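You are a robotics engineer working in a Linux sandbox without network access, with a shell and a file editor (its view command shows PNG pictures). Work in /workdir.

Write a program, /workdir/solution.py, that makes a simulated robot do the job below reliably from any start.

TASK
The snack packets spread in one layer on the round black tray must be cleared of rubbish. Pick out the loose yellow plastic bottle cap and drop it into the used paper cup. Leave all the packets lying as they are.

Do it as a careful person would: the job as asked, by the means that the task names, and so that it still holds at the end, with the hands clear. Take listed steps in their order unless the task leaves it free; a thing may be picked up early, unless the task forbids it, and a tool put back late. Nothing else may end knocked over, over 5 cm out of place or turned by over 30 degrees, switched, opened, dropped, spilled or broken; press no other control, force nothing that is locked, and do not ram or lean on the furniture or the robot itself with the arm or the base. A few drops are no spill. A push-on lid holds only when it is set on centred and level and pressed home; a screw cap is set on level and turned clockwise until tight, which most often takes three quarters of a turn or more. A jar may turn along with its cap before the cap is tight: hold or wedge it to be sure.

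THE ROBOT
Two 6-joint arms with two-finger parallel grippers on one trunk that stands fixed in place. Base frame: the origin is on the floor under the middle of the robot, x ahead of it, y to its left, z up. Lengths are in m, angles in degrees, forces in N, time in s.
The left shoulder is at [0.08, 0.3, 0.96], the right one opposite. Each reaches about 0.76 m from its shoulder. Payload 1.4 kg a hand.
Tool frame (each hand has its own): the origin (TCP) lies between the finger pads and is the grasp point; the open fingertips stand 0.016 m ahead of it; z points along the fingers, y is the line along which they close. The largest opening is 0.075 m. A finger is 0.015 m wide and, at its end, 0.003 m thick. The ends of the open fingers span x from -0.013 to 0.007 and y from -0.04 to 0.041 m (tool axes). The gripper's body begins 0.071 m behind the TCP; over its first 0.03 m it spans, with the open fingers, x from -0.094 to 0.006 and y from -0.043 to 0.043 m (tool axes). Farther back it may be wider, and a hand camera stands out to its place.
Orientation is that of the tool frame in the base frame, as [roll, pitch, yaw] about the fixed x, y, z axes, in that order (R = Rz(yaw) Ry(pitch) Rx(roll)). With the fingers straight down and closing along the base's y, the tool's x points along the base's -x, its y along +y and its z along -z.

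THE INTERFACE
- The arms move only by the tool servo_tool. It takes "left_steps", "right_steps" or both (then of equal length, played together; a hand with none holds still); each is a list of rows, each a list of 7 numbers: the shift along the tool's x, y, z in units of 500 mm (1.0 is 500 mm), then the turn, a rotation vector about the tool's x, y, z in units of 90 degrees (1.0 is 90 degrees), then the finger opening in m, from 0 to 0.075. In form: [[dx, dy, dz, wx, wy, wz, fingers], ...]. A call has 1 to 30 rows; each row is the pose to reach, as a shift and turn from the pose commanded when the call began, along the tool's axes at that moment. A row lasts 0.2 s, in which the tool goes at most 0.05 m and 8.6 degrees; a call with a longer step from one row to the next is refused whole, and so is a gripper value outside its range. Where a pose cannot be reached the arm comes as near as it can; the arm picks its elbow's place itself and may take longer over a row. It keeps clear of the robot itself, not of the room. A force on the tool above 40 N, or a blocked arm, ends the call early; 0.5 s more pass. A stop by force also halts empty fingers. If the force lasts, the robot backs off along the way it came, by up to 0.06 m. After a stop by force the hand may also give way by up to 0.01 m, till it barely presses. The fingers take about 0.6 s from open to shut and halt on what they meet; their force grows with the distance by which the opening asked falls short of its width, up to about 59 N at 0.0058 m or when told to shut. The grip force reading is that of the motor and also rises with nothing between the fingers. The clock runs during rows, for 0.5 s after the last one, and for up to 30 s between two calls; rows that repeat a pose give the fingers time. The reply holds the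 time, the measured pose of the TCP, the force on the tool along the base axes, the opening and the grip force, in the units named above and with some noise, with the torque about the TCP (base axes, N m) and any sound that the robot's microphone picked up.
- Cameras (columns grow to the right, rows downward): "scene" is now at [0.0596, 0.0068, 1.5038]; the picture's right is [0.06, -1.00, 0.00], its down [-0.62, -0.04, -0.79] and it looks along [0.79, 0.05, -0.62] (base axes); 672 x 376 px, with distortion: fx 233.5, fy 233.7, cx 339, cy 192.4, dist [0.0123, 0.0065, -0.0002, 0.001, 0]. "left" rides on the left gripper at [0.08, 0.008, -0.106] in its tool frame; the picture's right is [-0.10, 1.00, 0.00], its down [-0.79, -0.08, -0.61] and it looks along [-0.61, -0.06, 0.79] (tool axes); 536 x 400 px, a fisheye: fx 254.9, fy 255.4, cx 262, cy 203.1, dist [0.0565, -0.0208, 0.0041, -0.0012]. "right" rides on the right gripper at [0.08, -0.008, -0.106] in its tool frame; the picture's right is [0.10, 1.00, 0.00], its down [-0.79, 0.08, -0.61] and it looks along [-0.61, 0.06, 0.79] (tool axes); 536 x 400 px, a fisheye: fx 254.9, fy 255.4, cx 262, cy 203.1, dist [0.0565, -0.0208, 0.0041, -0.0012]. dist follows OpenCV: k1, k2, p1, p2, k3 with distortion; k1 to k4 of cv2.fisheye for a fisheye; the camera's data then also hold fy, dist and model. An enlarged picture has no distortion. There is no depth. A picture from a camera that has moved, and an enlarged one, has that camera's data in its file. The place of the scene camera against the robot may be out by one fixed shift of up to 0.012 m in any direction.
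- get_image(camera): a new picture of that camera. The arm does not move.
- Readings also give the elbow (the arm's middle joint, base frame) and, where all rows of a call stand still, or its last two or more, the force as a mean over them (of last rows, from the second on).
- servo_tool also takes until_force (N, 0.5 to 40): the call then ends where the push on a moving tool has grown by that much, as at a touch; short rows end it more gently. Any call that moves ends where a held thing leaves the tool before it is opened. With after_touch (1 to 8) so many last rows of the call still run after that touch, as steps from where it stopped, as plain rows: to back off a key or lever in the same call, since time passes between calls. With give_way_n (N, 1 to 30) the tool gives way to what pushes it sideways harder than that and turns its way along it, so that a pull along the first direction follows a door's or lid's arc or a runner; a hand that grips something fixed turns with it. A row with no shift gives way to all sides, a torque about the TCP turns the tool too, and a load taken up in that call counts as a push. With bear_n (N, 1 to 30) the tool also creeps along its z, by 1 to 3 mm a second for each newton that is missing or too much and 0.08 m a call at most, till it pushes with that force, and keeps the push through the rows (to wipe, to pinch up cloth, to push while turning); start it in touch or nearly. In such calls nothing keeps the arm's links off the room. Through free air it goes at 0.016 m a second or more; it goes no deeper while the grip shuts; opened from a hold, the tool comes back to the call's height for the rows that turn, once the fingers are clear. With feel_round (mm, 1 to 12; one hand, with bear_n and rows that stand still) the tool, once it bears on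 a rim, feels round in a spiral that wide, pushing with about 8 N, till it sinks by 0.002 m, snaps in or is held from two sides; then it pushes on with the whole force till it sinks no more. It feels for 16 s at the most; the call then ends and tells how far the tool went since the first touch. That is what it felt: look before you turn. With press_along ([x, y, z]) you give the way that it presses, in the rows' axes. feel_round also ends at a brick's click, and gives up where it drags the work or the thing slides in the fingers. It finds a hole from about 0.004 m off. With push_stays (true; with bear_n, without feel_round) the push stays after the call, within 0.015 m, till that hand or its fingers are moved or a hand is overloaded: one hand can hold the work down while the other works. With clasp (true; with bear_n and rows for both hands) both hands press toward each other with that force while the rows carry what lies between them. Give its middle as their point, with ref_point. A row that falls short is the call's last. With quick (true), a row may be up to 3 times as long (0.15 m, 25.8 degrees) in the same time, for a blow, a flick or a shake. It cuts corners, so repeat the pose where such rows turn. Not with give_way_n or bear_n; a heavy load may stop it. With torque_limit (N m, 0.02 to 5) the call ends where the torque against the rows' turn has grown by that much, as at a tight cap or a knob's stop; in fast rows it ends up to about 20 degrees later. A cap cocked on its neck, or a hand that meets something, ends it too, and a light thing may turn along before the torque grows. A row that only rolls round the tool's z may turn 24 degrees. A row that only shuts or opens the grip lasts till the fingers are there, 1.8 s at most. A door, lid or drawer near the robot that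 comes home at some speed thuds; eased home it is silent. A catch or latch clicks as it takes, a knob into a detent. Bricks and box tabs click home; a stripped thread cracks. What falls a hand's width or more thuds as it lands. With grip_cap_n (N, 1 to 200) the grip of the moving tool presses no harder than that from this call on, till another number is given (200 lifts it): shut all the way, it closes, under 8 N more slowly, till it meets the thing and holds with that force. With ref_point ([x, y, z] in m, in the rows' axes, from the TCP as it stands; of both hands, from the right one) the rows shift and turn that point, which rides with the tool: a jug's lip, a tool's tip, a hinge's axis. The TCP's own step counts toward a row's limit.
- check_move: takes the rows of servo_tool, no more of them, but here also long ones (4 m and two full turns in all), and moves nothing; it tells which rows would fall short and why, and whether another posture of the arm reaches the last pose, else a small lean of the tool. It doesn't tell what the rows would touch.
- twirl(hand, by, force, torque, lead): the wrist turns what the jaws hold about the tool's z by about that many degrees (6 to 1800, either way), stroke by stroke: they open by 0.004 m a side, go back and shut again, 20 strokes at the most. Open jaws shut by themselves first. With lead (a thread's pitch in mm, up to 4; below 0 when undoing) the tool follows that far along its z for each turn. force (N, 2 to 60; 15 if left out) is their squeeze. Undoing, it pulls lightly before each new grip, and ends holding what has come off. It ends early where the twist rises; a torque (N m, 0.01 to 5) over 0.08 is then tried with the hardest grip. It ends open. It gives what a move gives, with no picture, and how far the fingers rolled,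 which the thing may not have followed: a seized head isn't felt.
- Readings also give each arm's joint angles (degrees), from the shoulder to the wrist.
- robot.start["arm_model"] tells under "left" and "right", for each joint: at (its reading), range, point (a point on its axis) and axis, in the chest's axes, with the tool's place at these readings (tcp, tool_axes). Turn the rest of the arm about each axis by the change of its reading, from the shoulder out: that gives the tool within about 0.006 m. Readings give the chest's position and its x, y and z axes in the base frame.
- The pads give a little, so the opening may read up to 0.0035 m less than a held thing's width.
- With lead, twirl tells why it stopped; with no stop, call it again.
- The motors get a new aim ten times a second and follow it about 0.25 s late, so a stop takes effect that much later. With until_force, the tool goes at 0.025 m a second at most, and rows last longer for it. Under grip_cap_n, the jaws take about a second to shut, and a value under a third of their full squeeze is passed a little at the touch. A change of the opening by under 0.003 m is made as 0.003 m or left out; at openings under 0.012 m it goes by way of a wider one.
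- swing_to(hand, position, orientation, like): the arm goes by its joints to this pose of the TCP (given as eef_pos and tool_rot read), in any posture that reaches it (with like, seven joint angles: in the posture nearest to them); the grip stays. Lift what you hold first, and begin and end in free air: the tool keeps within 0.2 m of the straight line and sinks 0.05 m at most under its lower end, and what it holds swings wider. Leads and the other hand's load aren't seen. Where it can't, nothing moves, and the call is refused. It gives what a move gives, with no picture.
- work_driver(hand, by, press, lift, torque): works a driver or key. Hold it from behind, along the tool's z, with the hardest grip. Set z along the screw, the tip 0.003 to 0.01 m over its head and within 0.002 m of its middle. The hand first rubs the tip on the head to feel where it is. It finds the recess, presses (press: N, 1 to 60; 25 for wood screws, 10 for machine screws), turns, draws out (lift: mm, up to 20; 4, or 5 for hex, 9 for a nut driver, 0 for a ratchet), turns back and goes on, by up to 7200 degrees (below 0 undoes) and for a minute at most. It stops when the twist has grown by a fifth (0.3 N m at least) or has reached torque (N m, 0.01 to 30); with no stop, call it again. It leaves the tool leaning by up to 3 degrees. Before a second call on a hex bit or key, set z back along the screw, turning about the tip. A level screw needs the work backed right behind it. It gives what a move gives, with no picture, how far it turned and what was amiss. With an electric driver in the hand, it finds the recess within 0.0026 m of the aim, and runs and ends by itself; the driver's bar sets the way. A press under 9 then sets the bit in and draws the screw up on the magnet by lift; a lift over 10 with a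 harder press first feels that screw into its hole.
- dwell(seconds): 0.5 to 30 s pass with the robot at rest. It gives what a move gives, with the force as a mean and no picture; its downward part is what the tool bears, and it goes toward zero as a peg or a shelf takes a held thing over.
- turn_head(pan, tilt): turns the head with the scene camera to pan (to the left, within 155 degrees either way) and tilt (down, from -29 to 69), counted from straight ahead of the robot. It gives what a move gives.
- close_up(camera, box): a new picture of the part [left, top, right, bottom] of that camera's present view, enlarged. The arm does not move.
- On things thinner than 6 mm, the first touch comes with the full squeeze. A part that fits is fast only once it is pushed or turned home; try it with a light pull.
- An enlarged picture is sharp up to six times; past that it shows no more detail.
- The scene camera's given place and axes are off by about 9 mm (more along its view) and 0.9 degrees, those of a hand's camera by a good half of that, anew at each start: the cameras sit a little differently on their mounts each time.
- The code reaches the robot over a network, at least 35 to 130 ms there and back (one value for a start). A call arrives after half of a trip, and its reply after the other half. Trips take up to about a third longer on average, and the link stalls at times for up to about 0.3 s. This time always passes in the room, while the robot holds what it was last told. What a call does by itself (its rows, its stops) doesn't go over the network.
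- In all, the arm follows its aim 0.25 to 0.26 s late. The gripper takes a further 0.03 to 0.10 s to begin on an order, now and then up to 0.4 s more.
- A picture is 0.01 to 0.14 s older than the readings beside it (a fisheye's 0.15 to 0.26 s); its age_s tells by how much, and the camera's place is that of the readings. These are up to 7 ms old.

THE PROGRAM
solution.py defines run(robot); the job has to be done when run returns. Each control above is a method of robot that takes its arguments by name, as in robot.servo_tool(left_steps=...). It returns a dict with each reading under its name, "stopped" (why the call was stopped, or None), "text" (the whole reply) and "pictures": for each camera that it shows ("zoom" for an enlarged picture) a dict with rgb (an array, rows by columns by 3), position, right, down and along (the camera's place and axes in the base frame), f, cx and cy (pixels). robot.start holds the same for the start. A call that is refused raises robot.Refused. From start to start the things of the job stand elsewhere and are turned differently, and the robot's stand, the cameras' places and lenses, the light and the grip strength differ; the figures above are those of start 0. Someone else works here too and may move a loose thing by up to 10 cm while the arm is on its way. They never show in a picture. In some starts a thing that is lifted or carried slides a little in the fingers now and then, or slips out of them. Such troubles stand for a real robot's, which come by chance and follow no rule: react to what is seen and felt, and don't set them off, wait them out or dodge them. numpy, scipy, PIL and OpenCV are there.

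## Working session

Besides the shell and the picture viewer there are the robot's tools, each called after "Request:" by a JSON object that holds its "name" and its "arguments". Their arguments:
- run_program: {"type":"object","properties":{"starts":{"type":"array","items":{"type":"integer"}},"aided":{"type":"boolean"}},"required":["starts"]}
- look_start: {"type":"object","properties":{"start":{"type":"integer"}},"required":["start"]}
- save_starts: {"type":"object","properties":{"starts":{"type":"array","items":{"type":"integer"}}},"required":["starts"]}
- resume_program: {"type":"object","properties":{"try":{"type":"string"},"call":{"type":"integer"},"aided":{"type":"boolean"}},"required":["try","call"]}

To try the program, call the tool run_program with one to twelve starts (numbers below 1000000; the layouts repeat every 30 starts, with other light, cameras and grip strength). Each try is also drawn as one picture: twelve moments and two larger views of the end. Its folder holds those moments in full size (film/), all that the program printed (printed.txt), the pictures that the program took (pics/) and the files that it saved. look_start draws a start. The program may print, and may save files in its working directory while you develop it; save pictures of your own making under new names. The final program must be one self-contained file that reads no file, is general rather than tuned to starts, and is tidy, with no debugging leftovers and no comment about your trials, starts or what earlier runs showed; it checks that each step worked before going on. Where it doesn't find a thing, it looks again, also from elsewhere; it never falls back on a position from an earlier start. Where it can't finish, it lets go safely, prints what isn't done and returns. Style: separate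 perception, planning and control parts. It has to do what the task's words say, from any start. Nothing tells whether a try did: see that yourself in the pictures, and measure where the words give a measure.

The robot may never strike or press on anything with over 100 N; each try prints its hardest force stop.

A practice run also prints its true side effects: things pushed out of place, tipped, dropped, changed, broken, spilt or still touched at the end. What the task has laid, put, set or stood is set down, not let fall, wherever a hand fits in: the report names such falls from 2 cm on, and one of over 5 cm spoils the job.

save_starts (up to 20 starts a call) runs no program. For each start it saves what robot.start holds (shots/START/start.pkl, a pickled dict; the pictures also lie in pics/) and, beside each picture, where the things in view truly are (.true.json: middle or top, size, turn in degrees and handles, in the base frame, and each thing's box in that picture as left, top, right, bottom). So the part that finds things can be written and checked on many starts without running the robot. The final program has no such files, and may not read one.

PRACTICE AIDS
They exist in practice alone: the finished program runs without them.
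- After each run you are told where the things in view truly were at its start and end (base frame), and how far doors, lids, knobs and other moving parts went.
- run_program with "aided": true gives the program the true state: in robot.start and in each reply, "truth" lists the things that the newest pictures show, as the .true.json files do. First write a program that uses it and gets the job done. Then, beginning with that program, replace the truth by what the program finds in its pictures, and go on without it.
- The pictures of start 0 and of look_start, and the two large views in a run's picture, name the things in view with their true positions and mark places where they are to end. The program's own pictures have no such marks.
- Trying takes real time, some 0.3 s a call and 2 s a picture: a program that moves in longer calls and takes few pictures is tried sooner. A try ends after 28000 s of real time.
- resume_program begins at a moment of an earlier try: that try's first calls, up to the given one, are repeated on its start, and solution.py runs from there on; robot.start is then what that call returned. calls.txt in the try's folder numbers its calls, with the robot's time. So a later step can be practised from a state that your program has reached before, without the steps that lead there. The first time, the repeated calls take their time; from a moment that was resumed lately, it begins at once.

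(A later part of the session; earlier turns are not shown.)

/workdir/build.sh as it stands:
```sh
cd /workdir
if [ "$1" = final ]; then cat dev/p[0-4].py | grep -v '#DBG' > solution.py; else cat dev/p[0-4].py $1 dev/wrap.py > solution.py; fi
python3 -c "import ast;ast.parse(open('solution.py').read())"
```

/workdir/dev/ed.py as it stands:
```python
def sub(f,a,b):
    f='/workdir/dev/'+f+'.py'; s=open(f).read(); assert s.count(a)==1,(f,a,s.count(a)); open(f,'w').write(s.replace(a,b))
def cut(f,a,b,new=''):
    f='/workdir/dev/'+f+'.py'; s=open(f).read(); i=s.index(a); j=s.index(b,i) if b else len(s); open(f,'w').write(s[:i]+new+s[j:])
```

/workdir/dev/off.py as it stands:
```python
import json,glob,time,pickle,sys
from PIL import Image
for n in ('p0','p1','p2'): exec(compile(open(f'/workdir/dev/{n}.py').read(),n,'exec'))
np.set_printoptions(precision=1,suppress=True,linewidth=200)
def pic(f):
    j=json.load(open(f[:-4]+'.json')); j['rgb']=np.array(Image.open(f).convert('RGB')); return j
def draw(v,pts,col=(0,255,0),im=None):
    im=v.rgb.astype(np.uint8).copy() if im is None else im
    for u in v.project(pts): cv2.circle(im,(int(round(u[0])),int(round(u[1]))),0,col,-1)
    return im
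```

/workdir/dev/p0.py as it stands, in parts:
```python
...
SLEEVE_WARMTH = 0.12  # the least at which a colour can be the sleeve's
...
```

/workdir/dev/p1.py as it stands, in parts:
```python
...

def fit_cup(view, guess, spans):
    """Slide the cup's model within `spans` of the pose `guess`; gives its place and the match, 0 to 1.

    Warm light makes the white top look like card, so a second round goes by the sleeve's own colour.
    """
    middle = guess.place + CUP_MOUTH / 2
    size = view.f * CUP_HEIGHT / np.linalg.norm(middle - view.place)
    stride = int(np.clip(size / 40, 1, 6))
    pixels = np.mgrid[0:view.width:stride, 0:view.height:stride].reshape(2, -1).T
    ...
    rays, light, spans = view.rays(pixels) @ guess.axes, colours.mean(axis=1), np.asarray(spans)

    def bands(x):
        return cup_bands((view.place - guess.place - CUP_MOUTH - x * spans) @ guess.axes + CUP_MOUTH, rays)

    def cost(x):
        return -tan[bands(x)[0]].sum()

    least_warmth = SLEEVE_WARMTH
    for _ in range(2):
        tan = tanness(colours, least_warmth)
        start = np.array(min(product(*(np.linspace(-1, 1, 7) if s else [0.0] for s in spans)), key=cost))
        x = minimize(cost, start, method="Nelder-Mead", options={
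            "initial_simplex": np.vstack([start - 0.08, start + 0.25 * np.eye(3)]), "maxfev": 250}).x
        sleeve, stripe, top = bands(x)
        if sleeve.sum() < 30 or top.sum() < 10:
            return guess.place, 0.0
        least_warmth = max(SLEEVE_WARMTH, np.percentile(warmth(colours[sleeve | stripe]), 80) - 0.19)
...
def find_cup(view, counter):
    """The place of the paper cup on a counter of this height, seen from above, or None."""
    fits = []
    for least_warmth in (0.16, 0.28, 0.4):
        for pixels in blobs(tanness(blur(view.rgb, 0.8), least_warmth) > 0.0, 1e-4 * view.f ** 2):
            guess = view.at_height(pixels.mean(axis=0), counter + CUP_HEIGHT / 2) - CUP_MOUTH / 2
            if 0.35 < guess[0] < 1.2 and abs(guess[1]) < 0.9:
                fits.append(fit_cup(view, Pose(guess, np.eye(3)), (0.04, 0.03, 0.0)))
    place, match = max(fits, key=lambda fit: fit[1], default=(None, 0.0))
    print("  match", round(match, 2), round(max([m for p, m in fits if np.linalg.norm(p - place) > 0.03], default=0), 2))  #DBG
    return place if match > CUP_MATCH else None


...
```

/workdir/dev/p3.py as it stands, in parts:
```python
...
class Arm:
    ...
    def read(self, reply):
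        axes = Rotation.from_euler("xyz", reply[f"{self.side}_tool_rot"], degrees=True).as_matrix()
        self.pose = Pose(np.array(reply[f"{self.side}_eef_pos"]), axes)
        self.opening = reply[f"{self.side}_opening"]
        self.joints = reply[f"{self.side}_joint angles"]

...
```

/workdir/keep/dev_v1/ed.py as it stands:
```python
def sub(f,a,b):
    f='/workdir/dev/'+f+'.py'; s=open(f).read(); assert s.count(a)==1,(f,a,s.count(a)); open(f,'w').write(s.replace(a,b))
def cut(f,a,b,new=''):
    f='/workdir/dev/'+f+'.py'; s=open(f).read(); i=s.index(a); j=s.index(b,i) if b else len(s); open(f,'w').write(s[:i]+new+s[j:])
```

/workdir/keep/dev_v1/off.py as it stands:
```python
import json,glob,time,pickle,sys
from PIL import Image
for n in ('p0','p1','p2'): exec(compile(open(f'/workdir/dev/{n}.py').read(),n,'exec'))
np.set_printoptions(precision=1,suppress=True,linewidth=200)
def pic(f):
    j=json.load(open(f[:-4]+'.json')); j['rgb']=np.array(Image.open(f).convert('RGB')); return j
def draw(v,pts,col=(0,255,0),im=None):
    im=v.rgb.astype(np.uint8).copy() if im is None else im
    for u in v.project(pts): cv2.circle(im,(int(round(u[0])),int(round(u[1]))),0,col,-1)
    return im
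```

```bash
cd /workdir && cat dev/p4.py; cat dev/wrap.py; cat dev/t26.py; cat margins.sh; cat mode.sh
```

```text
# ------------------------------------------------------------------- the job

class Job:
    def __init__(self, robot):
        self.robot = robot
        self.head = Camera(robot, "scene")
        self.arms = [Arm(robot, side) for side in ("left", "right")]
        self.arm = None  # the arm at work
        self.guide = None  # the arm with which the head camera has been made to agree
        self.around = None
        self.picked_at = None  # the hand's pose where it took the cap
        self.error = np.eye(3)  # the tilt error of the working arm's readings there
        self.hold = None  # the held cap's pose in the tool frame

    def do(self):
        for _ in range(ATTEMPTS):
            try:
                self.attempt()
                return
            except Interrupted as why:
                print(f"Starting afresh: {why}.")
        raise Failed("too many attempts went wrong")

    def attempt(self):
        """One go at the job, from the state in which the last one left it."""
        self.withdraw()
        if self.holding():
            self.locate_cup()
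        else:
            place = self.survey()
            if place is None:
                if self.cup_holds_cap():
                    return
                raise Failed("the cap is nowhere to be seen")
            self.pick_cap(place)
        self.drop_cap()
        self.withdraw()
        if not self.cup_holds_cap():
            raise Interrupted("the cap is not to be seen in the cup")

    def give_up(self):
        """Put the cap back if a hand holds it, and take the hand clear."""
        with suppress(Interrupted, self.robot.Refused):
            self.withdraw()
            if self.holding():
                self.set_down(self.picked_at)
                self.withdraw()

    def holding(self):
        return self.arm is not None and self.arm.holds()

    def nearer_arm(self, place):
        return min(self.arms, key=lambda arm: np.linalg.norm(place - arm.reach.base))

    # Looking with the head.

    def head_views(self):
        """Whole views from the head: straight at the counter first, then around it."""
        for pan, tilt in ((0, 42), (25, 42), (-25, 42), (0, 28), (0, 56)):
            self.robot.turn_head(pan=pan, tilt=tilt)
            yield self.head.look()

    def survey(self):
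        """Find the tray, the cup and the packets afresh; gives the cap's place, or None."""
        view, tray = self.locate_tray()
        self.around = Surroundings(tray, [], tray if self.around is None else self.around.cup)
        self.locate_cup()
        place = self.locate_cap()
        if place is not None:
            self.around.packets = find_packets(view, tray, place)
        print("scene", tray, place, self.around.cup, len(self.around.packets))  #DBG
        return place

    def locate_tray(self):
        """An enlarged view of the tray, and its place; the cap's size tells the height best."""
        for whole in self.head_views():
            tray = find_tray(whole, np.arange(0.7, 1.1, 0.008) if self.around is None else [self.around.tray[2]])
            if tray is None:
                continue
            self.head.balance(tray)
            view = self.head.look_at(tray, TRAY_RADIUS + 0.03, TRAY_HEIGHT)
            cap = find_cap(view, Pose(tray, np.eye(3)), TRAY_RADIUS + 0.05) if self.around is None else None
            tray = find_tray(view, [tray[2] if cap is None else cap.place[2] - TRAY_FLOOR], tray, 0.26, 0.002)
            if tray is not None:
                return view, tray
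        raise Failed("the tray is nowhere to be seen")

    def locate_cup(self):
        if not any(self.spot_cup(0.5) or self.spot_cup(0.2) for _ in self.head_views()):
            raise Failed("the cup is nowhere to be seen")

    def spot_cup(self, radius):
        """Look for the cup this far round its last known place, and note where it is."""
        cup = find_cup(self.head.look_at(self.around.cup, radius, CUP_HEIGHT), self.around.tray[2])
        print("head cup", cup)  #DBG
        if cup is not None:
            self.around.cup = cup
        return cup is not None

    def locate_cap(self):
        tray, cup = self.around.tray, self.around.cup
        for _ in self.head_views():
            for near in (tray, cup, 2.0 * tray - cup, 2.0 * cup - tray):
                place = self.spot_cap(near)
                if place is not None:
                    return place
        return None

    def spot_cap(self, near):
        """The cap's place by the head camera, if it lies within a hand's length or so of `near`."""
        view = self.head.look_at(near, 0.2, CAP_HEIGHT)
        for may_tilt in (False, True):
            cap = find_cap(view, Pose(near, np.eye(3)), 0.3, may_tilt)
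            if cap is None:
                continue
            floor = self.around.floor(cap.place)
            print("spot", cap.place, floor, cap.dbg)  #DBG
            if -0.03 < cap.place[2] - floor < PACKET_HEIGHT + 0.04:
                on_packet = cap.place[2] - floor > PACKET_HEIGHT / 2
                return view.at_height(view.project(cap.place), floor + on_packet * PACKET_HEIGHT / 2)
        return None

    def correct_head(self, offset):
        """Shift the head camera, and all that it has found, to agree with a hand's camera."""
        self.head.shift += View(self.head.picture).axes @ offset
        self.around = self.around.shifted(offset)

    # Taking the cap.

    def hover_over_cap(self, place):
        """Bring the nearer hand over the cap, and make the head camera agree with that hand's."""
        arm = self.arm = self.nearer_arm(place)
        arm.unfold()
        arm.calibrate_camera()
        arm.fingers = FULL_OPENING
        for viewpoint in plan_views(arm.reach, place):
            arm.move(viewpoint)
            cap = arm.see_cap(Pose(place, np.eye(3)), 0.16, may_tilt=True, least_share=0.55)
            arm.camera.balance(self.around.tray)
            if cap is not None:
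                break
        else:
            raise Interrupted("the hand's camera does not show the cap")
        now = self.spot_cap(cap.place)
        if now is None:
            arm.stand_by()
            now = self.locate_cap()
            arm.move(viewpoint)
        if now is None or np.linalg.norm(now - place) > 0.03 or np.linalg.norm(cap.place - now) > 0.08:
            raise Interrupted("the cap is no longer where it was")
        print("bias", (cap.place - now) * 1000, "tray", self.around.tray - now)  #DBG
        if self.guide is not arm or np.linalg.norm(cap.place - now) < 0.012:
            self.correct_head(cap.place - now)
            self.guide = arm
        return cap

    def pick_cap(self, place):
        cap = self.hover_over_cap(place)
        arm = self.arm
        for height in (0.06, 0.025):
            grasp = plan_grasp(arm.reach, arm.housing, cap, self.around)
            if grasp is None:
                self.draw_nearer(cap)
                raise Interrupted("the cap had to be drawn nearer")
            arm.fingers = min(arm.fingers, grasp.opening + 0.009)
            arm.move(above(arm.reach, grasp.pose, height), 0.015)
            arm.set_fingers(grasp.opening + 0.005 * (height > 0.03))
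            cap = self.see_again(cap, height)
        grasp = plan_grasp(arm.reach, arm.housing, cap, self.around) or grasp
        self.close_on(cap, grasp)
        self.picked_at, self.error = arm.pose, reading_error(cap)
        self.hold = Pose(TIP, arm.pose.axes.T @ cap.axes)
        arm.rise(arm.pose.place[2] + 0.07)

    def see_again(self, cap, height):
        """The cap from this height; if it is hidden, as behind the tray's rim, its last pose stands.

        A small shift is the readings' error, so all else shifts with it.
        """
        seen = self.arm.see_cap(cap, 0.12, may_tilt=height > 0.04) or cap
        if np.linalg.norm(seen.place - cap.place) > 0.014 + 0.3 * height:
            raise Interrupted("the cap is no longer where it was")
        self.correct_head(seen.place - cap.place)
        return seen

    def close_on(self, cap, grasp):
        """Rest the fingertips on the floor either side of the cap, see that they are there, and shut."""
        arm = self.arm
        across = grasp.pose.axes[:, 1]
        ahead = unit(np.cross(across, UP))
        goal = grasp.pose.shifted(-0.002 * UP)
        for _ in range(4):
            arm.move(goal, 0.006)
            arm.set_fingers(2.0 * CAP_RADIUS + 0.008)
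            cap = self.see_again(cap, 0.0)
            miss = cap.place + 0.0025 * ahead - arm.pose.point(TIP)
            if abs(miss @ ahead) < 0.0065 and abs(miss @ across) < 0.006 and miss[2] > -0.008:
                arm.set_fingers(0.0)
                if abs(arm.opening - 2.0 * CAP_RADIUS) < 0.005:
                    return
                break
            arm.set_fingers(grasp.opening)
            goal = goal.shifted(0.5 * miss)
            arm.move(above(arm.reach, goal, 0.015))
        arm.set_fingers(grasp.opening)
        raise Interrupted("the fingers did not close on the cap")

    def draw_nearer(self, cap):
        """Slide a cap that lies too far off for a grasp toward the arm, with a fingertip."""
        arm = self.arm
        for height, opening in ((0.06, NARROW_OPENING + 0.005), (0.02, NARROW_OPENING)):
            touch = plan_touch(arm.reach, arm.housing, cap, self.around)
            if touch is None:
                raise Failed("the cap is out of reach")
            print("touch", touch.dbg)  #DBG
            arm.move(above(arm.reach, touch, height), 0.015)
            arm.set_fingers(opening)
            seen = self.see_again(cap, height)
            touch, cap = touch.shifted(seen.place - cap.place), seen
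        spot = plan_spot(self.around, Pose(cap.place, reading_error(cap)), [arm],
                         lambda spot: self.around.free_way(cap.place, spot))
        if spot is None:
            raise Failed("there is no free way to draw the cap within reach")
        print("draw to", spot)  #DBG
        pull = (spot - cap.place) * (1.0, 1.0, 0.0) - ARM_GIVE * level(arm.reach.heading(spot))
        arm.move(touch.shifted(-ARM_GIVE * UP), 0.006)
        arm.move(touch.shifted(pull - ARM_GIVE * UP), 0.005)

    # Bringing it to the cup.

    def measure_hold(self):
        """The middle of the held cap in the tool frame."""
        arm = self.arm
        cap = arm.see_cap(Pose(arm.pose.point(self.hold.place), arm.pose.axes @ self.hold.axes), 0.04, may_tilt=True)
        if cap is not None and np.all(np.abs(arm.pose.local(cap.place) - TIP) < (0.02, 0.008, 0.02)):
            self.hold = Pose(arm.pose.local(cap.place), arm.pose.axes.T @ cap.axes)
        return self.hold.point(CAP_MIDDLE)

    def check_hold(self):
        if not self.holding():
            raise Interrupted("the cap has slipped out of the fingers")

    def swing_from_pick(self, place):
        """The arm's turn from where it took the cap toward a place."""
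        return turn(UP * (self.arm.reach.heading(place) - self.arm.reach.heading(self.picked_at.place)))

    def see_cup(self, near):
        """The cup's place by the working hand's camera."""
        swing = self.swing_from_pick(near)
        guess = Pose(near, swing @ self.error @ swing.T)
        cup, match = fit_cup(self.arm.camera.look(), guess, (0.035, 0.035, 0.025))
        print("cup", cup, round(match, 2))  #DBG
        if match < CUP_MATCH:
            raise Interrupted("the cup is no longer where it was")
        return cup

    def drop_cap(self):
        """Carry the cap over the cup in stages, looking at each, and let go once it is centred."""
        arm = self.arm
        self.check_hold()
        held = self.measure_hold()
        self.spot_cup(0.2)
        cup, lead = self.around.cup, np.zeros(3)
        arm.rise(cup[2] + CUP_HEIGHT + 0.05)
        for back in [0.07] + [0.0] * 6:
            pose = plan_drop(arm.reach, held, cup)
            if pose is None:
                self.pass_on(held, cup)
                raise Interrupted("only the other hand reaches the cup")
            arm.move(pose.shifted(lead - back * level(arm.reach.heading(cup))))
            self.check_hold()
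            if back:
                held = self.measure_hold()
            cup = self.see_cup(cup)
            miss = (cup - arm.pose.point(held)) * (1.0, 1.0, 0.0)
            print("miss", miss * 1000, arm.pose.point(held)[2] - cup[2] - CUP_HEIGHT)  #DBG
            if np.linalg.norm(miss) < 0.01:
                arm.set_fingers(0.06)
                return
            if not back:
                lead += 0.5 * (pose.place - arm.pose.place) * (1.0, 1.0, 0.0)
        raise Interrupted("the cap did not come to rest over the cup")

    def pass_on(self, held, cup):
        """Set the cap down where the other hand can take it."""
        arm = self.arm
        self.around.cup = cup
        spot = plan_spot(self.around, Pose(self.picked_at.place, np.eye(3)), self.arms,
                         lambda spot: self.nearer_arm(spot + 0.03 * unit(arm.reach.base - spot)) is not arm)
        if spot is None or self.nearer_arm(cup) is arm:
            raise Failed("the cup is out of reach")
        print("pass at", spot)  #DBG
        self.withdraw()
        self.set_down(Pose.with_point(held, spot + CAP_MIDDLE, self.swing_from_pick(spot) @ self.picked_at.axes))

    def set_down(self, pose):
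        arm = self.arm
        arm.move(above(arm.reach, pose, 0.13))
        self.check_hold()
        arm.move(above(arm.reach, pose, 0.02), 0.015)
        arm.move(pose.shifted(-0.005 * UP), 0.006)
        arm.set_fingers(0.055)

    def withdraw(self):
        """Lift the working hand clear and take it to its rest."""
        arm = self.arm
        if arm is not None and arm.unfolded and arm.aim is not arm.rest:
            arm.rise(max(arm.aim.place[2] + 0.04, self.around.tray[2] + 0.15))
            arm.stand_by()

    def cup_holds_cap(self):
        """Whether the nearer hand, looking down into the cup, sees the cap there."""
        self.locate_cup()
        cup = self.around.cup
        arm = self.arm = self.nearer_arm(cup)
        pose = plan_inspection(arm.reach, arm.lens, cup)
        if pose is None:
            return False
        print("inspect", pose.dbg, pose.place)  #DBG
        arm.unfold()
        arm.fingers = NARROW_OPENING
        arm.move(pose, 0.035)
        inside = shows_cap_in_cup(arm.camera.look(), cup)
        arm.stand_by()
        return inside


def run(robot):
    job = Job(robot)
    try:
        job.do()
        print("The cap is in the cup.")
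    except (Failed, robot.Refused) as why:
        job.give_up()
        print(f"Not done: the cap has not been seen in the cup, as {why}.")


_run = run
class _Spy:
    def __init__(s, r): s._r = r
    def __getattr__(s, n):
        a = getattr(s._r, n)
        if n not in ("servo_tool", "swing_to", "dwell"): return a
        def f(**k):
            r = a(**k)
            side = k.get("hand") or ("left" if "left_steps" in k else "right")
            extra = [l for l in r["text"].split("\n") if not l.startswith(("left_", "right_", "chest", "head", "clock", "left joints", "right joints"))]
            lid = [(t["centre"], t.get("tilt")) for t in r.get("truth", []) if t["name"] in ("lid", "used paper cup")]
            print(f"    > {r['clock']} {side[0]}", r[side + "_eef_pos"], "F", r[side + "_wrist_force"], r[side + "_opening"], r[side + "_gripper_force"], r["stopped"] or "", extra or "", lid or "")
            return r
        return f
def run(robot):
    import contextlib, traceback
    np.set_printoptions(precision=4, suppress=True, linewidth=200, legacy="1.25")
    with open("log.txt", "w") as f, contextlib.redirect_stdout(f):
        try: _run(_Spy(robot))
        except Exception: traceback.print_exc(file=f)
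    print(open("log.txt").read().strip().split("\n")[-1][:200])
exec(open('/workdir/dev/off.py').read())
from multiprocessing import Pool
import io,contextlib
np.set_printoptions(precision=0)
def one(d):
    log=open(d+'/log.txt').read().split('\n'); out=d[5:]
    num=lambda l:np.array(l[l.index('[')+1:l.index(']')].split(),float)
    caps=[num(l) for l in log if l.startswith('cap [')]; cups=[num(l) for l in log if l.startswith('cup [')]; sh=[num(l) for l in log if l.startswith('shift')][0]/1000
    ls=sorted(glob.glob(d+'/pics/*_left.png')); c=find_cast(View(pic(ls[2])),caps[0]+(.04,-.01,0))
    for k in ((1,1,1),(1.1,1,.9),(.9,1,1.1)):
        p,m=fit_cup(View(pic(ls[-1]),sh,c*k),Pose(cups[-1]+(.01,-.01,.005),np.eye(3)),(.035,.035,.025))
        if k[0]==1: p0=p; out+=f' | {m:.2f} {(p-cups[-1])*1000}'
        else: out+=f' | {m:.2f} {np.linalg.norm(p-p0)*1000:.0f}'
    w=View(pic(d+'/pics/002_scene.png')); tray=find_tray(w,np.arange(0.7,1.1,0.008)); hc=[num(l) for l in log if l.startswith('head cup [')][0]
    for k in ((1,1,1),(1.1,1,.9),(.9,1,1.1)):
        b=io.StringIO()
        with contextlib.redirect_stdout(b): p=find_cup(View(pic(d+'/pics/006_zoom.png'),cast=find_cast(w,tray)*k),hc[2])
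        out+=f' || {"/".join(b.getvalue().split()[-2:])} '+('NONE' if p is None else f'{np.linalg.norm(p-hc)*1000:.0f}')
    return out
with Pool(4) as p: print('\n'.join(p.map(one,sorted(glob.glob('runs/02[36]_*')))))
for d in "$@"; do L=$d/log.txt; echo "${d#runs/} cup $(grep -e '^cup' $L | awk '{print $NF}' | sort | head -1) head $(grep match $L | awk '{print $2}' | sort | head -1) cap $(grep -e '^cap \[' -e '^spot' $L | sed 's/.*(//;s/,//g' | awk '{print $1+2*$2}' | sort | head -1) in $(grep 'in cup' $L | cut -c8-11 | tr '\n' ' ') h $(grep '^miss' $L | tail -1 | awk '{print substr($NF,1,5)}') none $(grep -c -e 'cap None' -e 'cup None' $L) shifts $(grep -c ^shift $L) afresh $(grep -c afresh $L) $(grep bias $L | head -1 | cut -c1-36)"; done
cd /workdir; (cat dev/exp4.py; echo "MODE = $1") > dev/_m.py; sh build.sh dev/_m.py
```

```bash
cd /workdir && python3 - <<'E'
exec(open('dev/ed.py').read())
sub('p1','def fit_cup(view, guess, spans):','def fit_cup(view, guess, spans, least_warmth=SLEEVE_WARMTH):')
sub('p1','''    least_warmth = SLEEVE_WARMTH
    for _ in range(2):''','''    for _ in range(2):''')
sub('p1','(0.04, 0.03, 0.0)))','(0.04, 0.03, 0.0), least_warmth - 0.04))')
E
sh build.sh; time python3 dev/t26.py
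```

```text
023_start120008 | 0.95 [-3.  2. -0.] | 0.92 3 | 0.94 1 || 0.94/0.16 0 || 0.88/0.25 0 || 0.95/0.12 0
023_start15016 | 0.97 [-4.  3.  2.] | 0.98 3 | 0.95 2 || 0.96/0.15 0 || 0.95/0.31 0 || 0.95/0.11 0
023_start240009 | 0.98 [-1. -1. -0.] | 0.95 1 | 0.98 3 || 0.93/0.16 0 || 0.86/0.15 1 || 0.96/0.12 0
023_start306 | 0.95 [-3.  3.  2.] | 0.97 2 | 0.96 2 || 0.95/0.17 1 || 0.94/0.27 0 || 0.98/0.11 1
023_start33003 | 0.97 [-1.  3.  2.] | 0.91 2 | 0.97 1 || 0.96/0.15 3 || 0.91/0.25 3 || 0.94/0.11 3
023_start450010 | 0.96 [-1.  1.  1.] | 0.94 1 | 0.95 1 || 0.98/0.15 0 || 0.92/0.25 0 || 0.98/0.13 0
023_start4513 | 0.99 [ 0. -1. -0.] | 1.00 11 | 0.99 1 || 0.94/0.15 0 || 0.88/0.21 0 || 0.94/0.11 0
023_start60007 | 0.94 [ 2. -2. -1.] | 0.93 0 | 0.95 2 || 0.96/0.16 1 || 0.93/0.29 1 || 0.98/0.35 1
023_start720011 | 0.94 [-0.  1. -1.] | 0.93 1 | 0.95 2 || 0.94/0.16 1 || 0.89/0.16 1 || 0.95/0.13 0
023_start9014 | 0.98 [-1.  1.  1.] | 0.98 2 | 0.97 2 || 0.95/0.15 0 || 0.94/0.15 0 || 0.97/0.32 0
023_start912 | 0.94 [-2.  4.  2.] | 0.93 1 | 0.93 1 || 0.95/0.26 1 || 0.9/0.27 0 || 0.97/0.12 1
023_start990015 | 0.96 [-3.  2.  0.] | 0.97 2 | 0.97 1 || 0.96/0.16 0 || 0.93/0.15 0 || 0.97/0.34 1
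026_start150000 | 0.97 [-1.  1.  1.] | 0.91 5 | 0.97 1 || 0.96/0.15 0 || 0.81/0.17 1 || 0.98/0.14 0
026_start18004 | 0.96 [ 1.  0. -1.] | 0.96 1 | 0.96 1 || 0.96/0.16 0 || 0.93/0.15 0 || 0.97/0.14 0
026_start27005 | 0.98 [-1. -0.  1.] | 0.94 12 | 0.97 1 || 0.96/0.16 0 || 0.92/0.16 1 || 0.98/0.37 0
026_start3001 | 0.96 [-1.  1.  2.] | 0.95 0 | 0.96 3 || 0.94/0.15 0 || 0.94/0.14 1 || 0.95/0.38 0
026_start333303 | 0.95 [ 0. -1.  1.] | 0.94 2 | 0.94 1 || 0.96/0.16 1 || 0.89/0.15 1 || 0.98/0.12 0
026_start39017 | 0.94 [2. 0. 0.] | 0.91 1 | 0.95 0 || 0.97/0.33 0 || 0.91/0.26 0 || 0.98/0.12 0
026_start51018 | 0.92 [-1.  2.  0.] | 0.93 2 | 0.93 1 || 0.95/0.16 0 || 0.91/0.17 0 || 0.98/0.13 0
026_start6002 | 0.92 [-0.  2.  2.] | 0.92 2 | 0.93 0 || 0.97/0.25 0 || 0.94/0.21 1 || 0.98/0.12 0
026_start63 | 0.98 [  7.  -5. -12.] | 0.97 10 | 0.33 6 || 0.93/0.17 0 || 0.91/0.14 0 || 0.97/0.29 1
026_start666607 | 0.91 [ 2.  0. -2.] | 0.88 2 | 0.91 2 || 0.97/0.15 0 || 0.91/0.32 1 || 0.96/0.11 0
026_start810012 | 0.96 [-1.  4.  1.] | 0.90 1 | 0.97 1 || 0.95/0.15 0 || 0.87/0.26 1 || 0.97/0.12 0
026_start81019 | 0.94 [-1. -1.  1.] | 0.93 0 | 0.95 1 || 0.96/0.19 0 || 0.93/0.23 0 || 0.97/0.38 0
real	0m50.421s
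user	1m37.914s
sys	0m0.447s
```

Request:
{"name": "run_program", "arguments": {"starts": [63,1212,2106,31337,424234,555555]}}

```text
start 63: the program ran to its end; ended at 76 s after 60 calls; force stops 0; side effects: none; picture: runs/027_start63/film.png
truly, at the start (base frame, m): lid middle [0.69, 0.15, 0.921], turned 0.0 degrees; used paper cup middle [0.67, -0.15, 0.967], turned 0.0 degrees; peanut packet middle [0.691, 0.238, 0.928], turned 90.0 degrees; peanut packet middle [0.691, 0.045, 0.928], turned 90.0 degrees; bean packet middle [0.818, 0.172, 0.928], turned 1.0 degrees; tumbler middle [0.67, 0.45, 0.956], turned 0.0 degrees; kitchen scale tare button middle [0.614, 0.595, 0.929], slid to -0.0 (shut 0.0, open 0.002); round tray middle [0.733, 0.14, 0.922], turned 0.0 degrees; top counter drawer middle [0.775, 0.47, 0.778], slid to 0.0 (shut 0.0, open 0.475)
truly, at the end (base frame, m): lid middle [0.679, -0.153, 0.923], turned -24.0 degrees; used paper cup middle [0.671, -0.151, 0.967], turned -1.0 degrees; peanut packet middle [0.691, 0.238, 0.928], turned 90.0 degrees; peanut packet middle [0.691, 0.045, 0.928], turned 90.0 degrees; bean packet middle [0.818, 0.172, 0.928], turned 1.0 degrees; tumbler middle [0.67, 0.45, 0.956], turned 0.0 degrees; round tray middle [0.733, 0.14, 0.922], turned 0.0 degrees
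truly, parts that move: kitchen scale tare button slides from 0 (shut) to 2 (open) mm: -0 at the start, -0 to -0 on the way, -0 at the end; top counter drawer slides from 0 (shut) to 475 (open) mm: 0 at the start, 0 to 0 on the way, 0 at the end; second counter drawer slides from 0 (shut) to 475 (open) mm: 0 at the start, 0 to 0 on the way, 0 at the end; spray bottle trigger turns from 0 (shut) to 20 (open) degrees: -0 at the start, -0 to -0 on the way, -0 at the end
The cap is in the cup.

start 1212: the program ran to its end; ended at 78 s after 60 calls; force stops 0; side effects: none; picture: runs/027_start1212/film.png
truly, at the start (base frame, m): lid middle [0.64, 0.1, 0.921], turned 0.0 degrees; used paper cup middle [0.62, -0.2, 0.967], turned 0.0 degrees; peanut packet middle [0.641, 0.188, 0.928], turned 90.0 degrees; peanut packet middle [0.641, -0.005, 0.928], turned 90.0 degrees; bean packet middle [0.768, 0.122, 0.928], turned 1.0 degrees; tumbler middle [0.62, 0.4, 0.956], turned 0.0 degrees; kitchen scale tare button middle [0.564, 0.545, 0.929], slid to -0.0 (shut 0.0, open 0.002); round tray middle [0.683, 0.09, 0.922], turned 0.0 degrees; top counter drawer middle [0.725, 0.42, 0.778], slid to 0.0 (shut 0.0, open 0.475); kitchen scale middle [0.65, 0.6, 0.919], turned -90.0 degrees; tea towel middle [0.8, -0.337, 0.913], its own corners [[0.967, -0.451, 0.911], [0.965, -0.446, 0.913], [0.958, -0.447, 0.914], [0.954, -0.447, 0.916]], 26% lying open; counter cupboard door middle [0.527, -0.159, 0.51], turned to 0.0 degrees (shut 0.0, open 94.0); pint glass middle [0.8, 0.41, 0.985], turned 0.0 degrees; second counter drawer middle [0.725, 0.42, 0.635], slid to 0.0 (shut 0.0, open 0.475)
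truly, at the end (base frame, m): lid middle [0.627, -0.203, 0.923], turned -16.0 degrees; used paper cup middle [0.62, -0.2, 0.967], turned 0.0 degrees; peanut packet middle [0.641, 0.188, 0.928], turned 90.0 degrees; peanut packet middle [0.641, -0.005, 0.928], turned 90.0 degrees; bean packet middle [0.768, 0.122, 0.928], turned 1.0 degrees; tumbler middle [0.62, 0.4, 0.956], turned 0.0 degrees; kitchen scale tare button middle [0.564, 0.545, 0.929], slid to -0.0 (shut 0.0, open 0.002); round tray middle [0.683, 0.09, 0.922], turned 0.0 degrees; pint glass middle [0.8, 0.41, 0.985], turned 0.0 degrees; kitchen scale middle [0.65, 0.6, 0.919], turned -90.0 degrees; tea towel middle [0.8, -0.337, 0.913], its own corners [[0.967, -0.451, 0.911], [0.965, -0.446, 0.913], [0.958, -0.447, 0.914], [0.954, -0.447, 0.916]], 26% lying open
truly, parts that move: kitchen scale tare button slides from 0 (shut) to 2 (open) mm: -0 at the start, -0 to -0 on the way, -0 at the end; top counter drawer slides from 0 (shut) to 475 (open) mm: 0 at the start, 0 to 0 on the way, 0 at the end; counter cupboard door turns from 0 (shut) to 94 (open) degrees: 0 at the start, 0 to 0 on the way, 0 at the end; second counter drawer slides from 0 (shut) to 475 (open) mm: 0 at the start, 0 to 0 on the way, 0 at the end; spray bottle trigger turns from 0 (shut) to 20 (open) degrees: -0 at the start, -0 to -0 on the way, -0 at the end
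The cap is in the cup.

start 2106: the program ran to its end; ended at 75 s after 60 calls; force stops 0; side effects: none; picture: runs/027_start2106/film.png
truly, at the start (base frame, m): lid middle [0.64, 0.15, 0.921], turned 0.0 degrees; used paper cup middle [0.62, -0.15, 0.967], turned 0.0 degrees; peanut packet middle [0.641, 0.238, 0.928], turned 90.0 degrees; peanut packet middle [0.641, 0.045, 0.928], turned 90.0 degrees; bean packet middle [0.768, 0.172, 0.928], turned 1.0 degrees; tumbler middle [0.62, 0.45, 0.956], turned 0.0 degrees; round tray middle [0.683, 0.14, 0.922], turned 0.0 degrees; kitchen scale tare button middle [0.564, 0.595, 0.929], slid to -0.0 (shut 0.0, open 0.002); top counter drawer middle [0.725, 0.47, 0.778], slid to 0.0 (shut 0.0, open 0.475); tea towel middle [0.8, -0.287, 0.913], its own corners [[0.967, -0.401, 0.911], [0.965, -0.396, 0.913], [0.958, -0.397, 0.914], [0.954, -0.397, 0.916]], 26% lying open; kitchen scale middle [0.65, 0.65, 0.919], turned -90.0 degrees; counter cupboard door middle [0.527, -0.109, 0.51], turned to 0.0 degrees (shut 0.0, open 94.0); pint glass middle [0.8, 0.46, 0.985], turned 0.0 degrees; second counter drawer middle [0.725, 0.47, 0.635], slid to 0.0 (shut 0.0, open 0.475)
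truly, at the end (base frame, m): lid middle [0.626, -0.156, 0.923], turned -23.0 degrees; used paper cup middle [0.62, -0.151, 0.967], turned 0.0 degrees; peanut packet middle [0.641, 0.238, 0.928], turned 90.0 degrees; peanut packet middle [0.641, 0.045, 0.928], turned 90.0 degrees; bean packet middle [0.768, 0.172, 0.928], turned 1.0 degrees; tumbler middle [0.62, 0.45, 0.956], turned 0.0 degrees; round tray middle [0.683, 0.14, 0.922], turned 0.0 degrees; kitchen scale tare button middle [0.564, 0.595, 0.929], slid to -0.0 (shut 0.0, open 0.002); tea towel middle [0.8, -0.287, 0.913], its own corners [[0.967, -0.401, 0.911], [0.965, -0.396, 0.913], [0.958, -0.397, 0.914], [0.954, -0.397, 0.916]], 26% lying open; pint glass middle [0.8, 0.46, 0.985], turned 0.0 degrees
truly, parts that move: kitchen scale tare button slides from 0 (shut) to 2 (open) mm: -0 at the start, -0 to -0 on the way, -0 at the end; top counter drawer slides from 0 (shut) to 475 (open) mm: 0 at the start, 0 to 0 on the way, 0 at the end; counter cupboard door turns from 0 (shut) to 94 (open) degrees: 0 at the start, 0 to 0 on the way, 0 at the end; second counter drawer slides from 0 (shut) to 475 (open) mm: 0 at the start, 0 to 0 on the way, 0 at the end; spray bottle trigger turns from 0 (shut) to 20 (open) degrees: -0 at the start, -0 to -0 on the way, -0 at the end
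The cap is in the cup.

start 31337: the program ran to its end; ended at 75 s after 60 calls; force stops 0; side effects: none; picture: runs/027_start31337/film.png
truly, at the start (base frame, m): lid middle [0.69, 0.15, 0.921], turned 0.0 degrees; used paper cup middle [0.67, -0.15, 0.967], turned 0.0 degrees; peanut packet middle [0.691, 0.238, 0.928], turned 90.0 degrees; peanut packet middle [0.691, 0.045, 0.928], turned 90.0 degrees; bean packet middle [0.818, 0.172, 0.928], turned 1.0 degrees; tumbler middle [0.67, 0.45, 0.956], turned 0.0 degrees; kitchen scale tare button middle [0.614, 0.595, 0.929], slid to -0.0 (shut 0.0, open 0.002); round tray middle [0.733, 0.14, 0.922], turned 0.0 degrees; top counter drawer middle [0.775, 0.47, 0.778], slid to 0.0 (shut 0.0, open 0.475)
truly, at the end (base frame, m): lid middle [0.677, -0.156, 0.923], turned -27.0 degrees; used paper cup middle [0.672, -0.151, 0.967], turned -1.0 degrees; peanut packet middle [0.692, 0.238, 0.928], turned 90.0 degrees; peanut packet middle [0.692, 0.045, 0.928], turned 90.0 degrees; bean packet middle [0.819, 0.172, 0.928], turned 1.0 degrees; tumbler middle [0.67, 0.45, 0.956], turned 0.0 degrees; round tray middle [0.733, 0.14, 0.922], turned 0.0 degrees
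truly, parts that move: kitchen scale tare button slides from 0 (shut) to 2 (open) mm: -0 at the start, -0 to -0 on the way, -0 at the end; top counter drawer slides from 0 (shut) to 475 (open) mm: 0 at the start, 0 to 0 on the way, 0 at the end; second counter drawer slides from 0 (shut) to 475 (open) mm: 0 at the start, 0 to 0 on the way, 0 at the end; spray bottle trigger turns from 0 (shut) to 20 (open) degrees: -0 at the start, -0 to -0 on the way, -0 at the end
The cap is in the cup.

start 424234: the program ran to its end; ended at 75 s after 60 calls; force stops 0; side effects: none; picture: runs/027_start424234/film.png
truly, at the start (base frame, m): lid middle [0.69, 0.15, 0.921], turned 0.0 degrees; used paper cup middle [0.67, -0.15, 0.967], turned 0.0 degrees; peanut packet middle [0.691, 0.238, 0.928], turned 90.0 degrees; peanut packet middle [0.691, 0.045, 0.928], turned 90.0 degrees; bean packet middle [0.818, 0.172, 0.928], turned 1.0 degrees; tumbler middle [0.67, 0.45, 0.956], turned 0.0 degrees; kitchen scale tare button middle [0.614, 0.595, 0.929], slid to -0.0 (shut 0.0, open 0.002); round tray middle [0.733, 0.14, 0.922], turned 0.0 degrees; top counter drawer middle [0.775, 0.47, 0.778], slid to 0.0 (shut 0.0, open 0.475)
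truly, at the end (base frame, m): lid middle [0.673, -0.156, 0.923], turned -7.0 degrees; used paper cup middle [0.671, -0.151, 0.967], turned 0.0 degrees; peanut packet middle [0.691, 0.238, 0.928], turned 90.0 degrees; peanut packet middle [0.691, 0.045, 0.928], turned 90.0 degrees; bean packet middle [0.819, 0.172, 0.928], turned 1.0 degrees; tumbler middle [0.67, 0.45, 0.956], turned 0.0 degrees; round tray middle [0.733, 0.14, 0.922], turned 0.0 degrees
truly, parts that move: kitchen scale tare button slides from 0 (shut) to 2 (open) mm: -0 at the start, -0 to -0 on the way, -0 at the end; top counter drawer slides from 0 (shut) to 475 (open) mm: 0 at the start, 0 to 0 on the way, 0 at the end; second counter drawer slides from 0 (shut) to 475 (open) mm: 0 at the start, 0 to 0 on the way, 0 at the end; spray bottle trigger turns from 0 (shut) to 20 (open) degrees: -0 at the start, -0 to -0 on the way, -0 at the end
The cap is in the cup.

start 555555: the program ran to its end; ended at 75 s after 60 calls; force stops 0; side effects: none; picture: runs/027_start555555/film.png
truly, at the start (base frame, m): lid middle [0.69, 0.15, 0.921], turned 0.0 degrees; used paper cup middle [0.67, -0.15, 0.967], turned 0.0 degrees; peanut packet middle [0.691, 0.238, 0.928], turned 90.0 degrees; peanut packet middle [0.691, 0.045, 0.928], turned 90.0 degrees; bean packet middle [0.818, 0.172, 0.928], turned 1.0 degrees; tumbler middle [0.67, 0.45, 0.956], turned 0.0 degrees; kitchen scale tare button middle [0.614, 0.595, 0.929], slid to -0.0 (shut 0.0, open 0.002); round tray middle [0.733, 0.14, 0.922], turned 0.0 degrees; top counter drawer middle [0.775, 0.47, 0.778], slid to 0.0 (shut 0.0, open 0.475)
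truly, at the end (base frame, m): lid middle [0.674, -0.157, 0.923], turned -26.0 degrees; used paper cup middle [0.67, -0.15, 0.967], turned 0.0 degrees; peanut packet middle [0.691, 0.237, 0.928], turned 90.0 degrees; peanut packet middle [0.691, 0.045, 0.928], turned 90.0 degrees; bean packet middle [0.819, 0.171, 0.928], turned 1.0 degrees; tumbler middle [0.67, 0.45, 0.956], turned 0.0 degrees; round tray middle [0.733, 0.14, 0.922], turned 0.0 degrees
truly, parts that move: kitchen scale tare button slides from 0 (shut) to 2 (open) mm: -0 at the start, -0 to -0 on the way, -0 at the end; top counter drawer slides from 0 (shut) to 475 (open) mm: 0 at the start, 0 to 0 on the way, 0 at the end; second counter drawer slides from 0 (shut) to 475 (open) mm: 0 at the start, 0 to 0 on the way, 0 at the end; spray bottle trigger turns from 0 (shut) to 20 (open) degrees: -0 at the start, -0 to -0 on the way, -0 at the end
The cap is in the cup.
```

```bash
cd /workdir && sh margins.sh runs/027_*; mkdir -p keep/dev_v3 && cp dev/p*.py keep/dev_v3/; cat dev/exp4.py; python3 -m pyflakes --version; python3 -m pycodestyle --version
```

```text
027_start1212 cup 0.96 head 0.94 cap 2.06 in 0.15  h 0.053 none 0 shifts 1 afresh 0 bias [  2.4704  -6.1673 -12.5772] tr
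027_start2106 cup 0.98 head 0.95 cap 2.14 in 0.17  h 0.048 none 0 shifts 1 afresh 0 bias [  5.5597 -10.396  -21.8064] tr
027_start31337 cup 0.95 head 0.95 cap 1.84 in 0.20  h 0.042 none 0 shifts 1 afresh 0 bias [-5.8714  8.9473 19.0468] tray 
027_start424234 cup 0.98 head 0.96 cap 2.02 in 0.22  h 0.050 none 0 shifts 1 afresh 0 bias [-1.4444  9.7716  1.6196] tray 
027_start555555 cup 0.98 head 0.96 cap 2 in 0.18  h 0.046 none 0 shifts 1 afresh 0 bias [-14.0419  -2.7046  13.2031] tr
027_start63 cup 0.94 head 0.95 cap 1.9 in 0.18  h 0.050 none 0 shifts 1 afresh 0 bias [  7.4486  12.6084 -14.9418] tr


def push_cap(robot, by):
    job = Job(robot); cap = job.hover_over_cap(job.survey()); arm = job.arm
    touch = plan_touch(arm.reach, arm.housing, cap.shifted(by), job.around).shifted(-np.array(by))
    arm.move(above(arm.reach, touch, 0.03)); arm.set_fingers(NARROW_OPENING)
    seen = job.see_again(cap, 0.06); touch = touch.shifted(seen.place - cap.place - 0.008 * unit(by))
    arm.move(touch.shifted(0.008 * UP)); touch = touch.shifted(-0.028 * UP)
    arm.move(touch, 0.006); arm.move(touch.shifted(by), 0.005); arm.move(arm.aim.shifted(0.06 * UP - 0.004 * unit(by))); job.withdraw()
    old = job.survey
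    def stale():
        job.survey = old; return cap.place
    job.survey = stale
    return job

def push_cup(job, by):
    arm = job.arms[1]; cup = job.around.cup; arm.unfold(); arm.fingers = 0.035
    d = unit(by); h = np.degrees(np.arctan2(d[1], d[0]))
    p = Pose.with_point(TIP, cup + 0.03 * UP - 0.06 * d, hand_axes(h, 52, 0))
    arm.move(p.shifted(0.1 * UP - 0.02 * d)); arm.move(p); arm.move(p.shifted(by + 0.028 * d), 0.006); arm.move(p); arm.move(p.shifted(0.12 * UP)); arm.stand_by()

def once(job, name, nth, f):
    old = getattr(job, name); n = [0]
    def g(*a, **k):
        r = old(*a, **k); n[0] += 1
        if n[0] == nth: print("=== harness"); f(); print("=== harness done")
        return r
    setattr(job, name, g)

def slip(job, place, lean):
    def f():
        arm = job.arm
        arm.move(Pose(np.array(place), hand_axes(arm.reach.heading(place), lean))); arm.set_fingers(0.05); arm.set_fingers(0.0)
    once(job, "spot_cup", 2, f)

def run(robot):
    global MODE
    if isinstance(MODE, list): MODE = MODE[int(robot.start["pictures"]["scene"]["rgb"].sum()) % len(MODE)]
    print("MODE", MODE)
    if MODE[0] == "far": job = push_cap(robot, np.array(MODE[1]))
    else: job = Job(robot)
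    if MODE[0] == "cup": once(job, "spot_cup", 2, lambda: push_cup(job, np.array(MODE[1])))
    if MODE[0] == "slip": slip(job, *MODE[1:])
    if MODE[0] == "quit":
        def boom(): raise Failed("of a test")
        once(job, "see_cup", 2, boom)
    print("=== job")
    try:
        job.do(); print("The cap is in the cup.")
    except (Failed, robot.Refused) as why:
        job.give_up(); print("Not done", why)
python3.13: No module named pyflakes
python3.13: No module named pycodestyle
```

View /workdir/runs/027_start63/film.png

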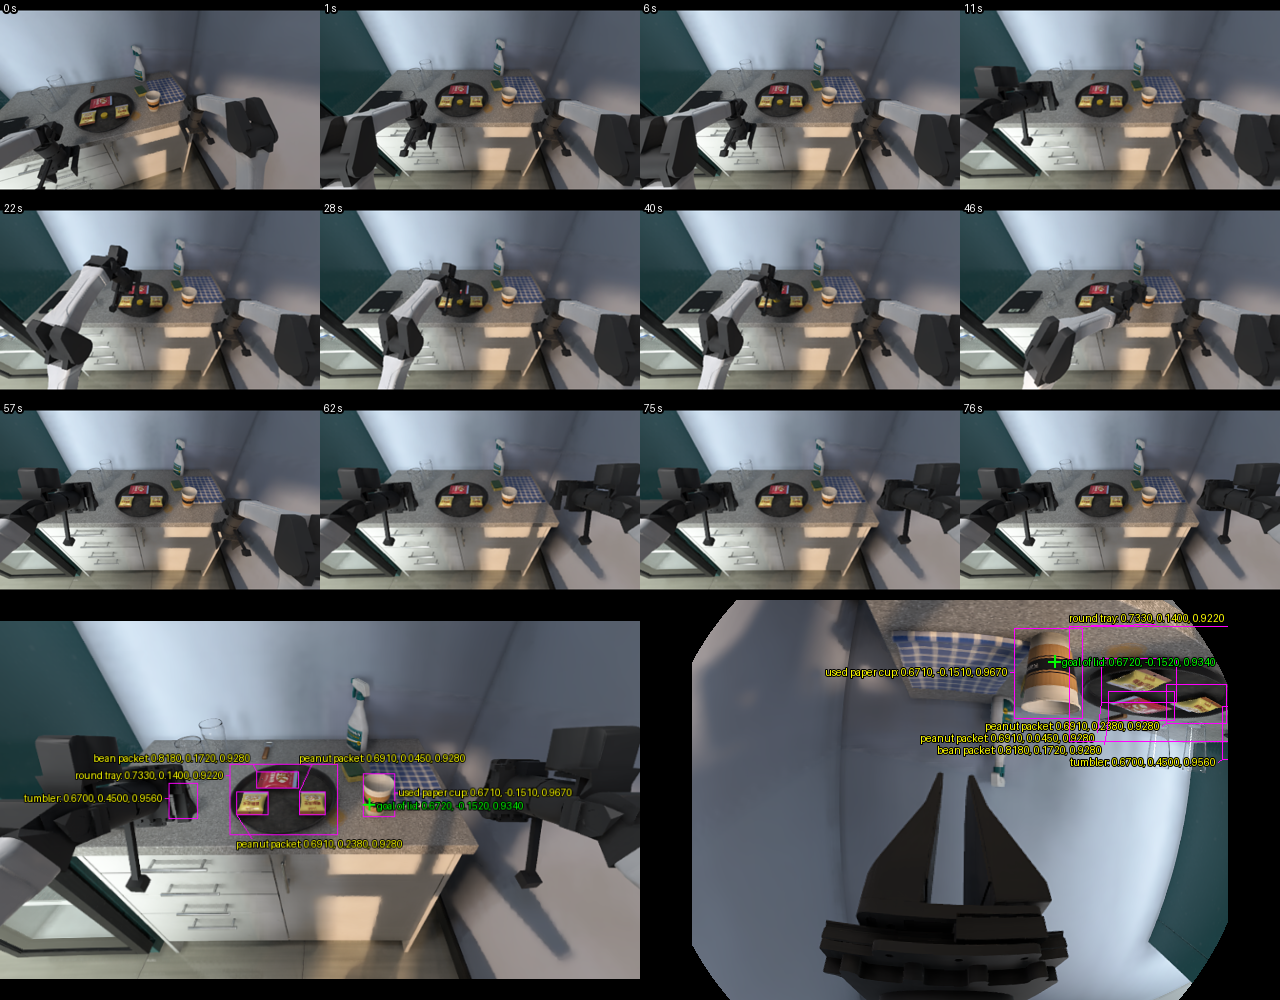

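```bash
cd /workdir && sh build.sh final && wc -l solution.py && awk 'length>110{print FILENAME": "FNR": "length}' solution.py; grep -n -i -e dbg -e 'print(' -e 'open(' -e truth solution.py; python3 - <<'E'
import ast,collections,re
src=open('solution.py').read(); t=ast.parse(src)
words=collections.Counter(re.findall(r'\w+',src))
names=set()
for n in ast.walk(t):
    if isinstance(n,(ast.FunctionDef,ast.ClassDef)): names.add(n.name)
    if isinstance(n,ast.alias): names.add(n.asname or n.name)
    if isinstance(n,ast.Name) and isinstance(n.ctx,ast.Store): names.add(n.id)
    if isinstance(n,ast.Attribute) and isinstance(n.ctx,ast.Store): names.add(n.attr)
print('once:',[n for n in names if words[n]<2])
for f in ast.walk(t):
    if isinstance(f,ast.FunctionDef):
        st={n.id for n in ast.walk(f) if isinstance(n,ast.Name) and isinstance(n.ctx,ast.Store)}|{a.arg for a in f.args.args}
        ld={n.id for n in ast.walk(f) if isinstance(n,ast.Name) and isinstance(n.ctx,ast.Load)}
        u=st-ld-{'_','self'}
        if u: print(f.name,u)
E
grep -n -B3 -A2 '^# ---' solution.py
```

```text
1134 solution.py
solution.py: 518: 112
solution.py: 706: 111
solution.py: 794: 112
solution.py: 885: 113
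solution.py: 1037: 117
solution.py: 1094: 113
830:                print(f"Starting afresh: {why}.")
1131:        print("The cap is in the cup.")
1134:        print(f"Not done: the cap has not been seen in the cup, as {why}.")
once: ['run']
52-    """A step did not work, and may be tried again."""
53-
54-
55:# ------------------------------------------------------------------ geometry
56-
57-def unit(v):
--
151-        return cv2.remap(self.rgb, pixels, None, cv2.INTER_LINEAR, borderMode=cv2.BORDER_REPLICATE)
152-
153-
154:# ---------------------------------------------------------------- perception
155-
156-def blur(image, sigma):
--
445-    return fit.x / 1000.0 if np.abs(fit.fun).max() < 0.007 * view.f else None
446-
447-
448:# ------------------------------------------------------------------ planning
449-
450-class Reach:
--
674-            for part in np.arange(1, count + 1) / count]
675-
676-
677:# ------------------------------------------------------------------- control
678-
679-class Camera:
--
807-
808-
809-
810:# ------------------------------------------------------------------- the job
811-
812-class Job:
```

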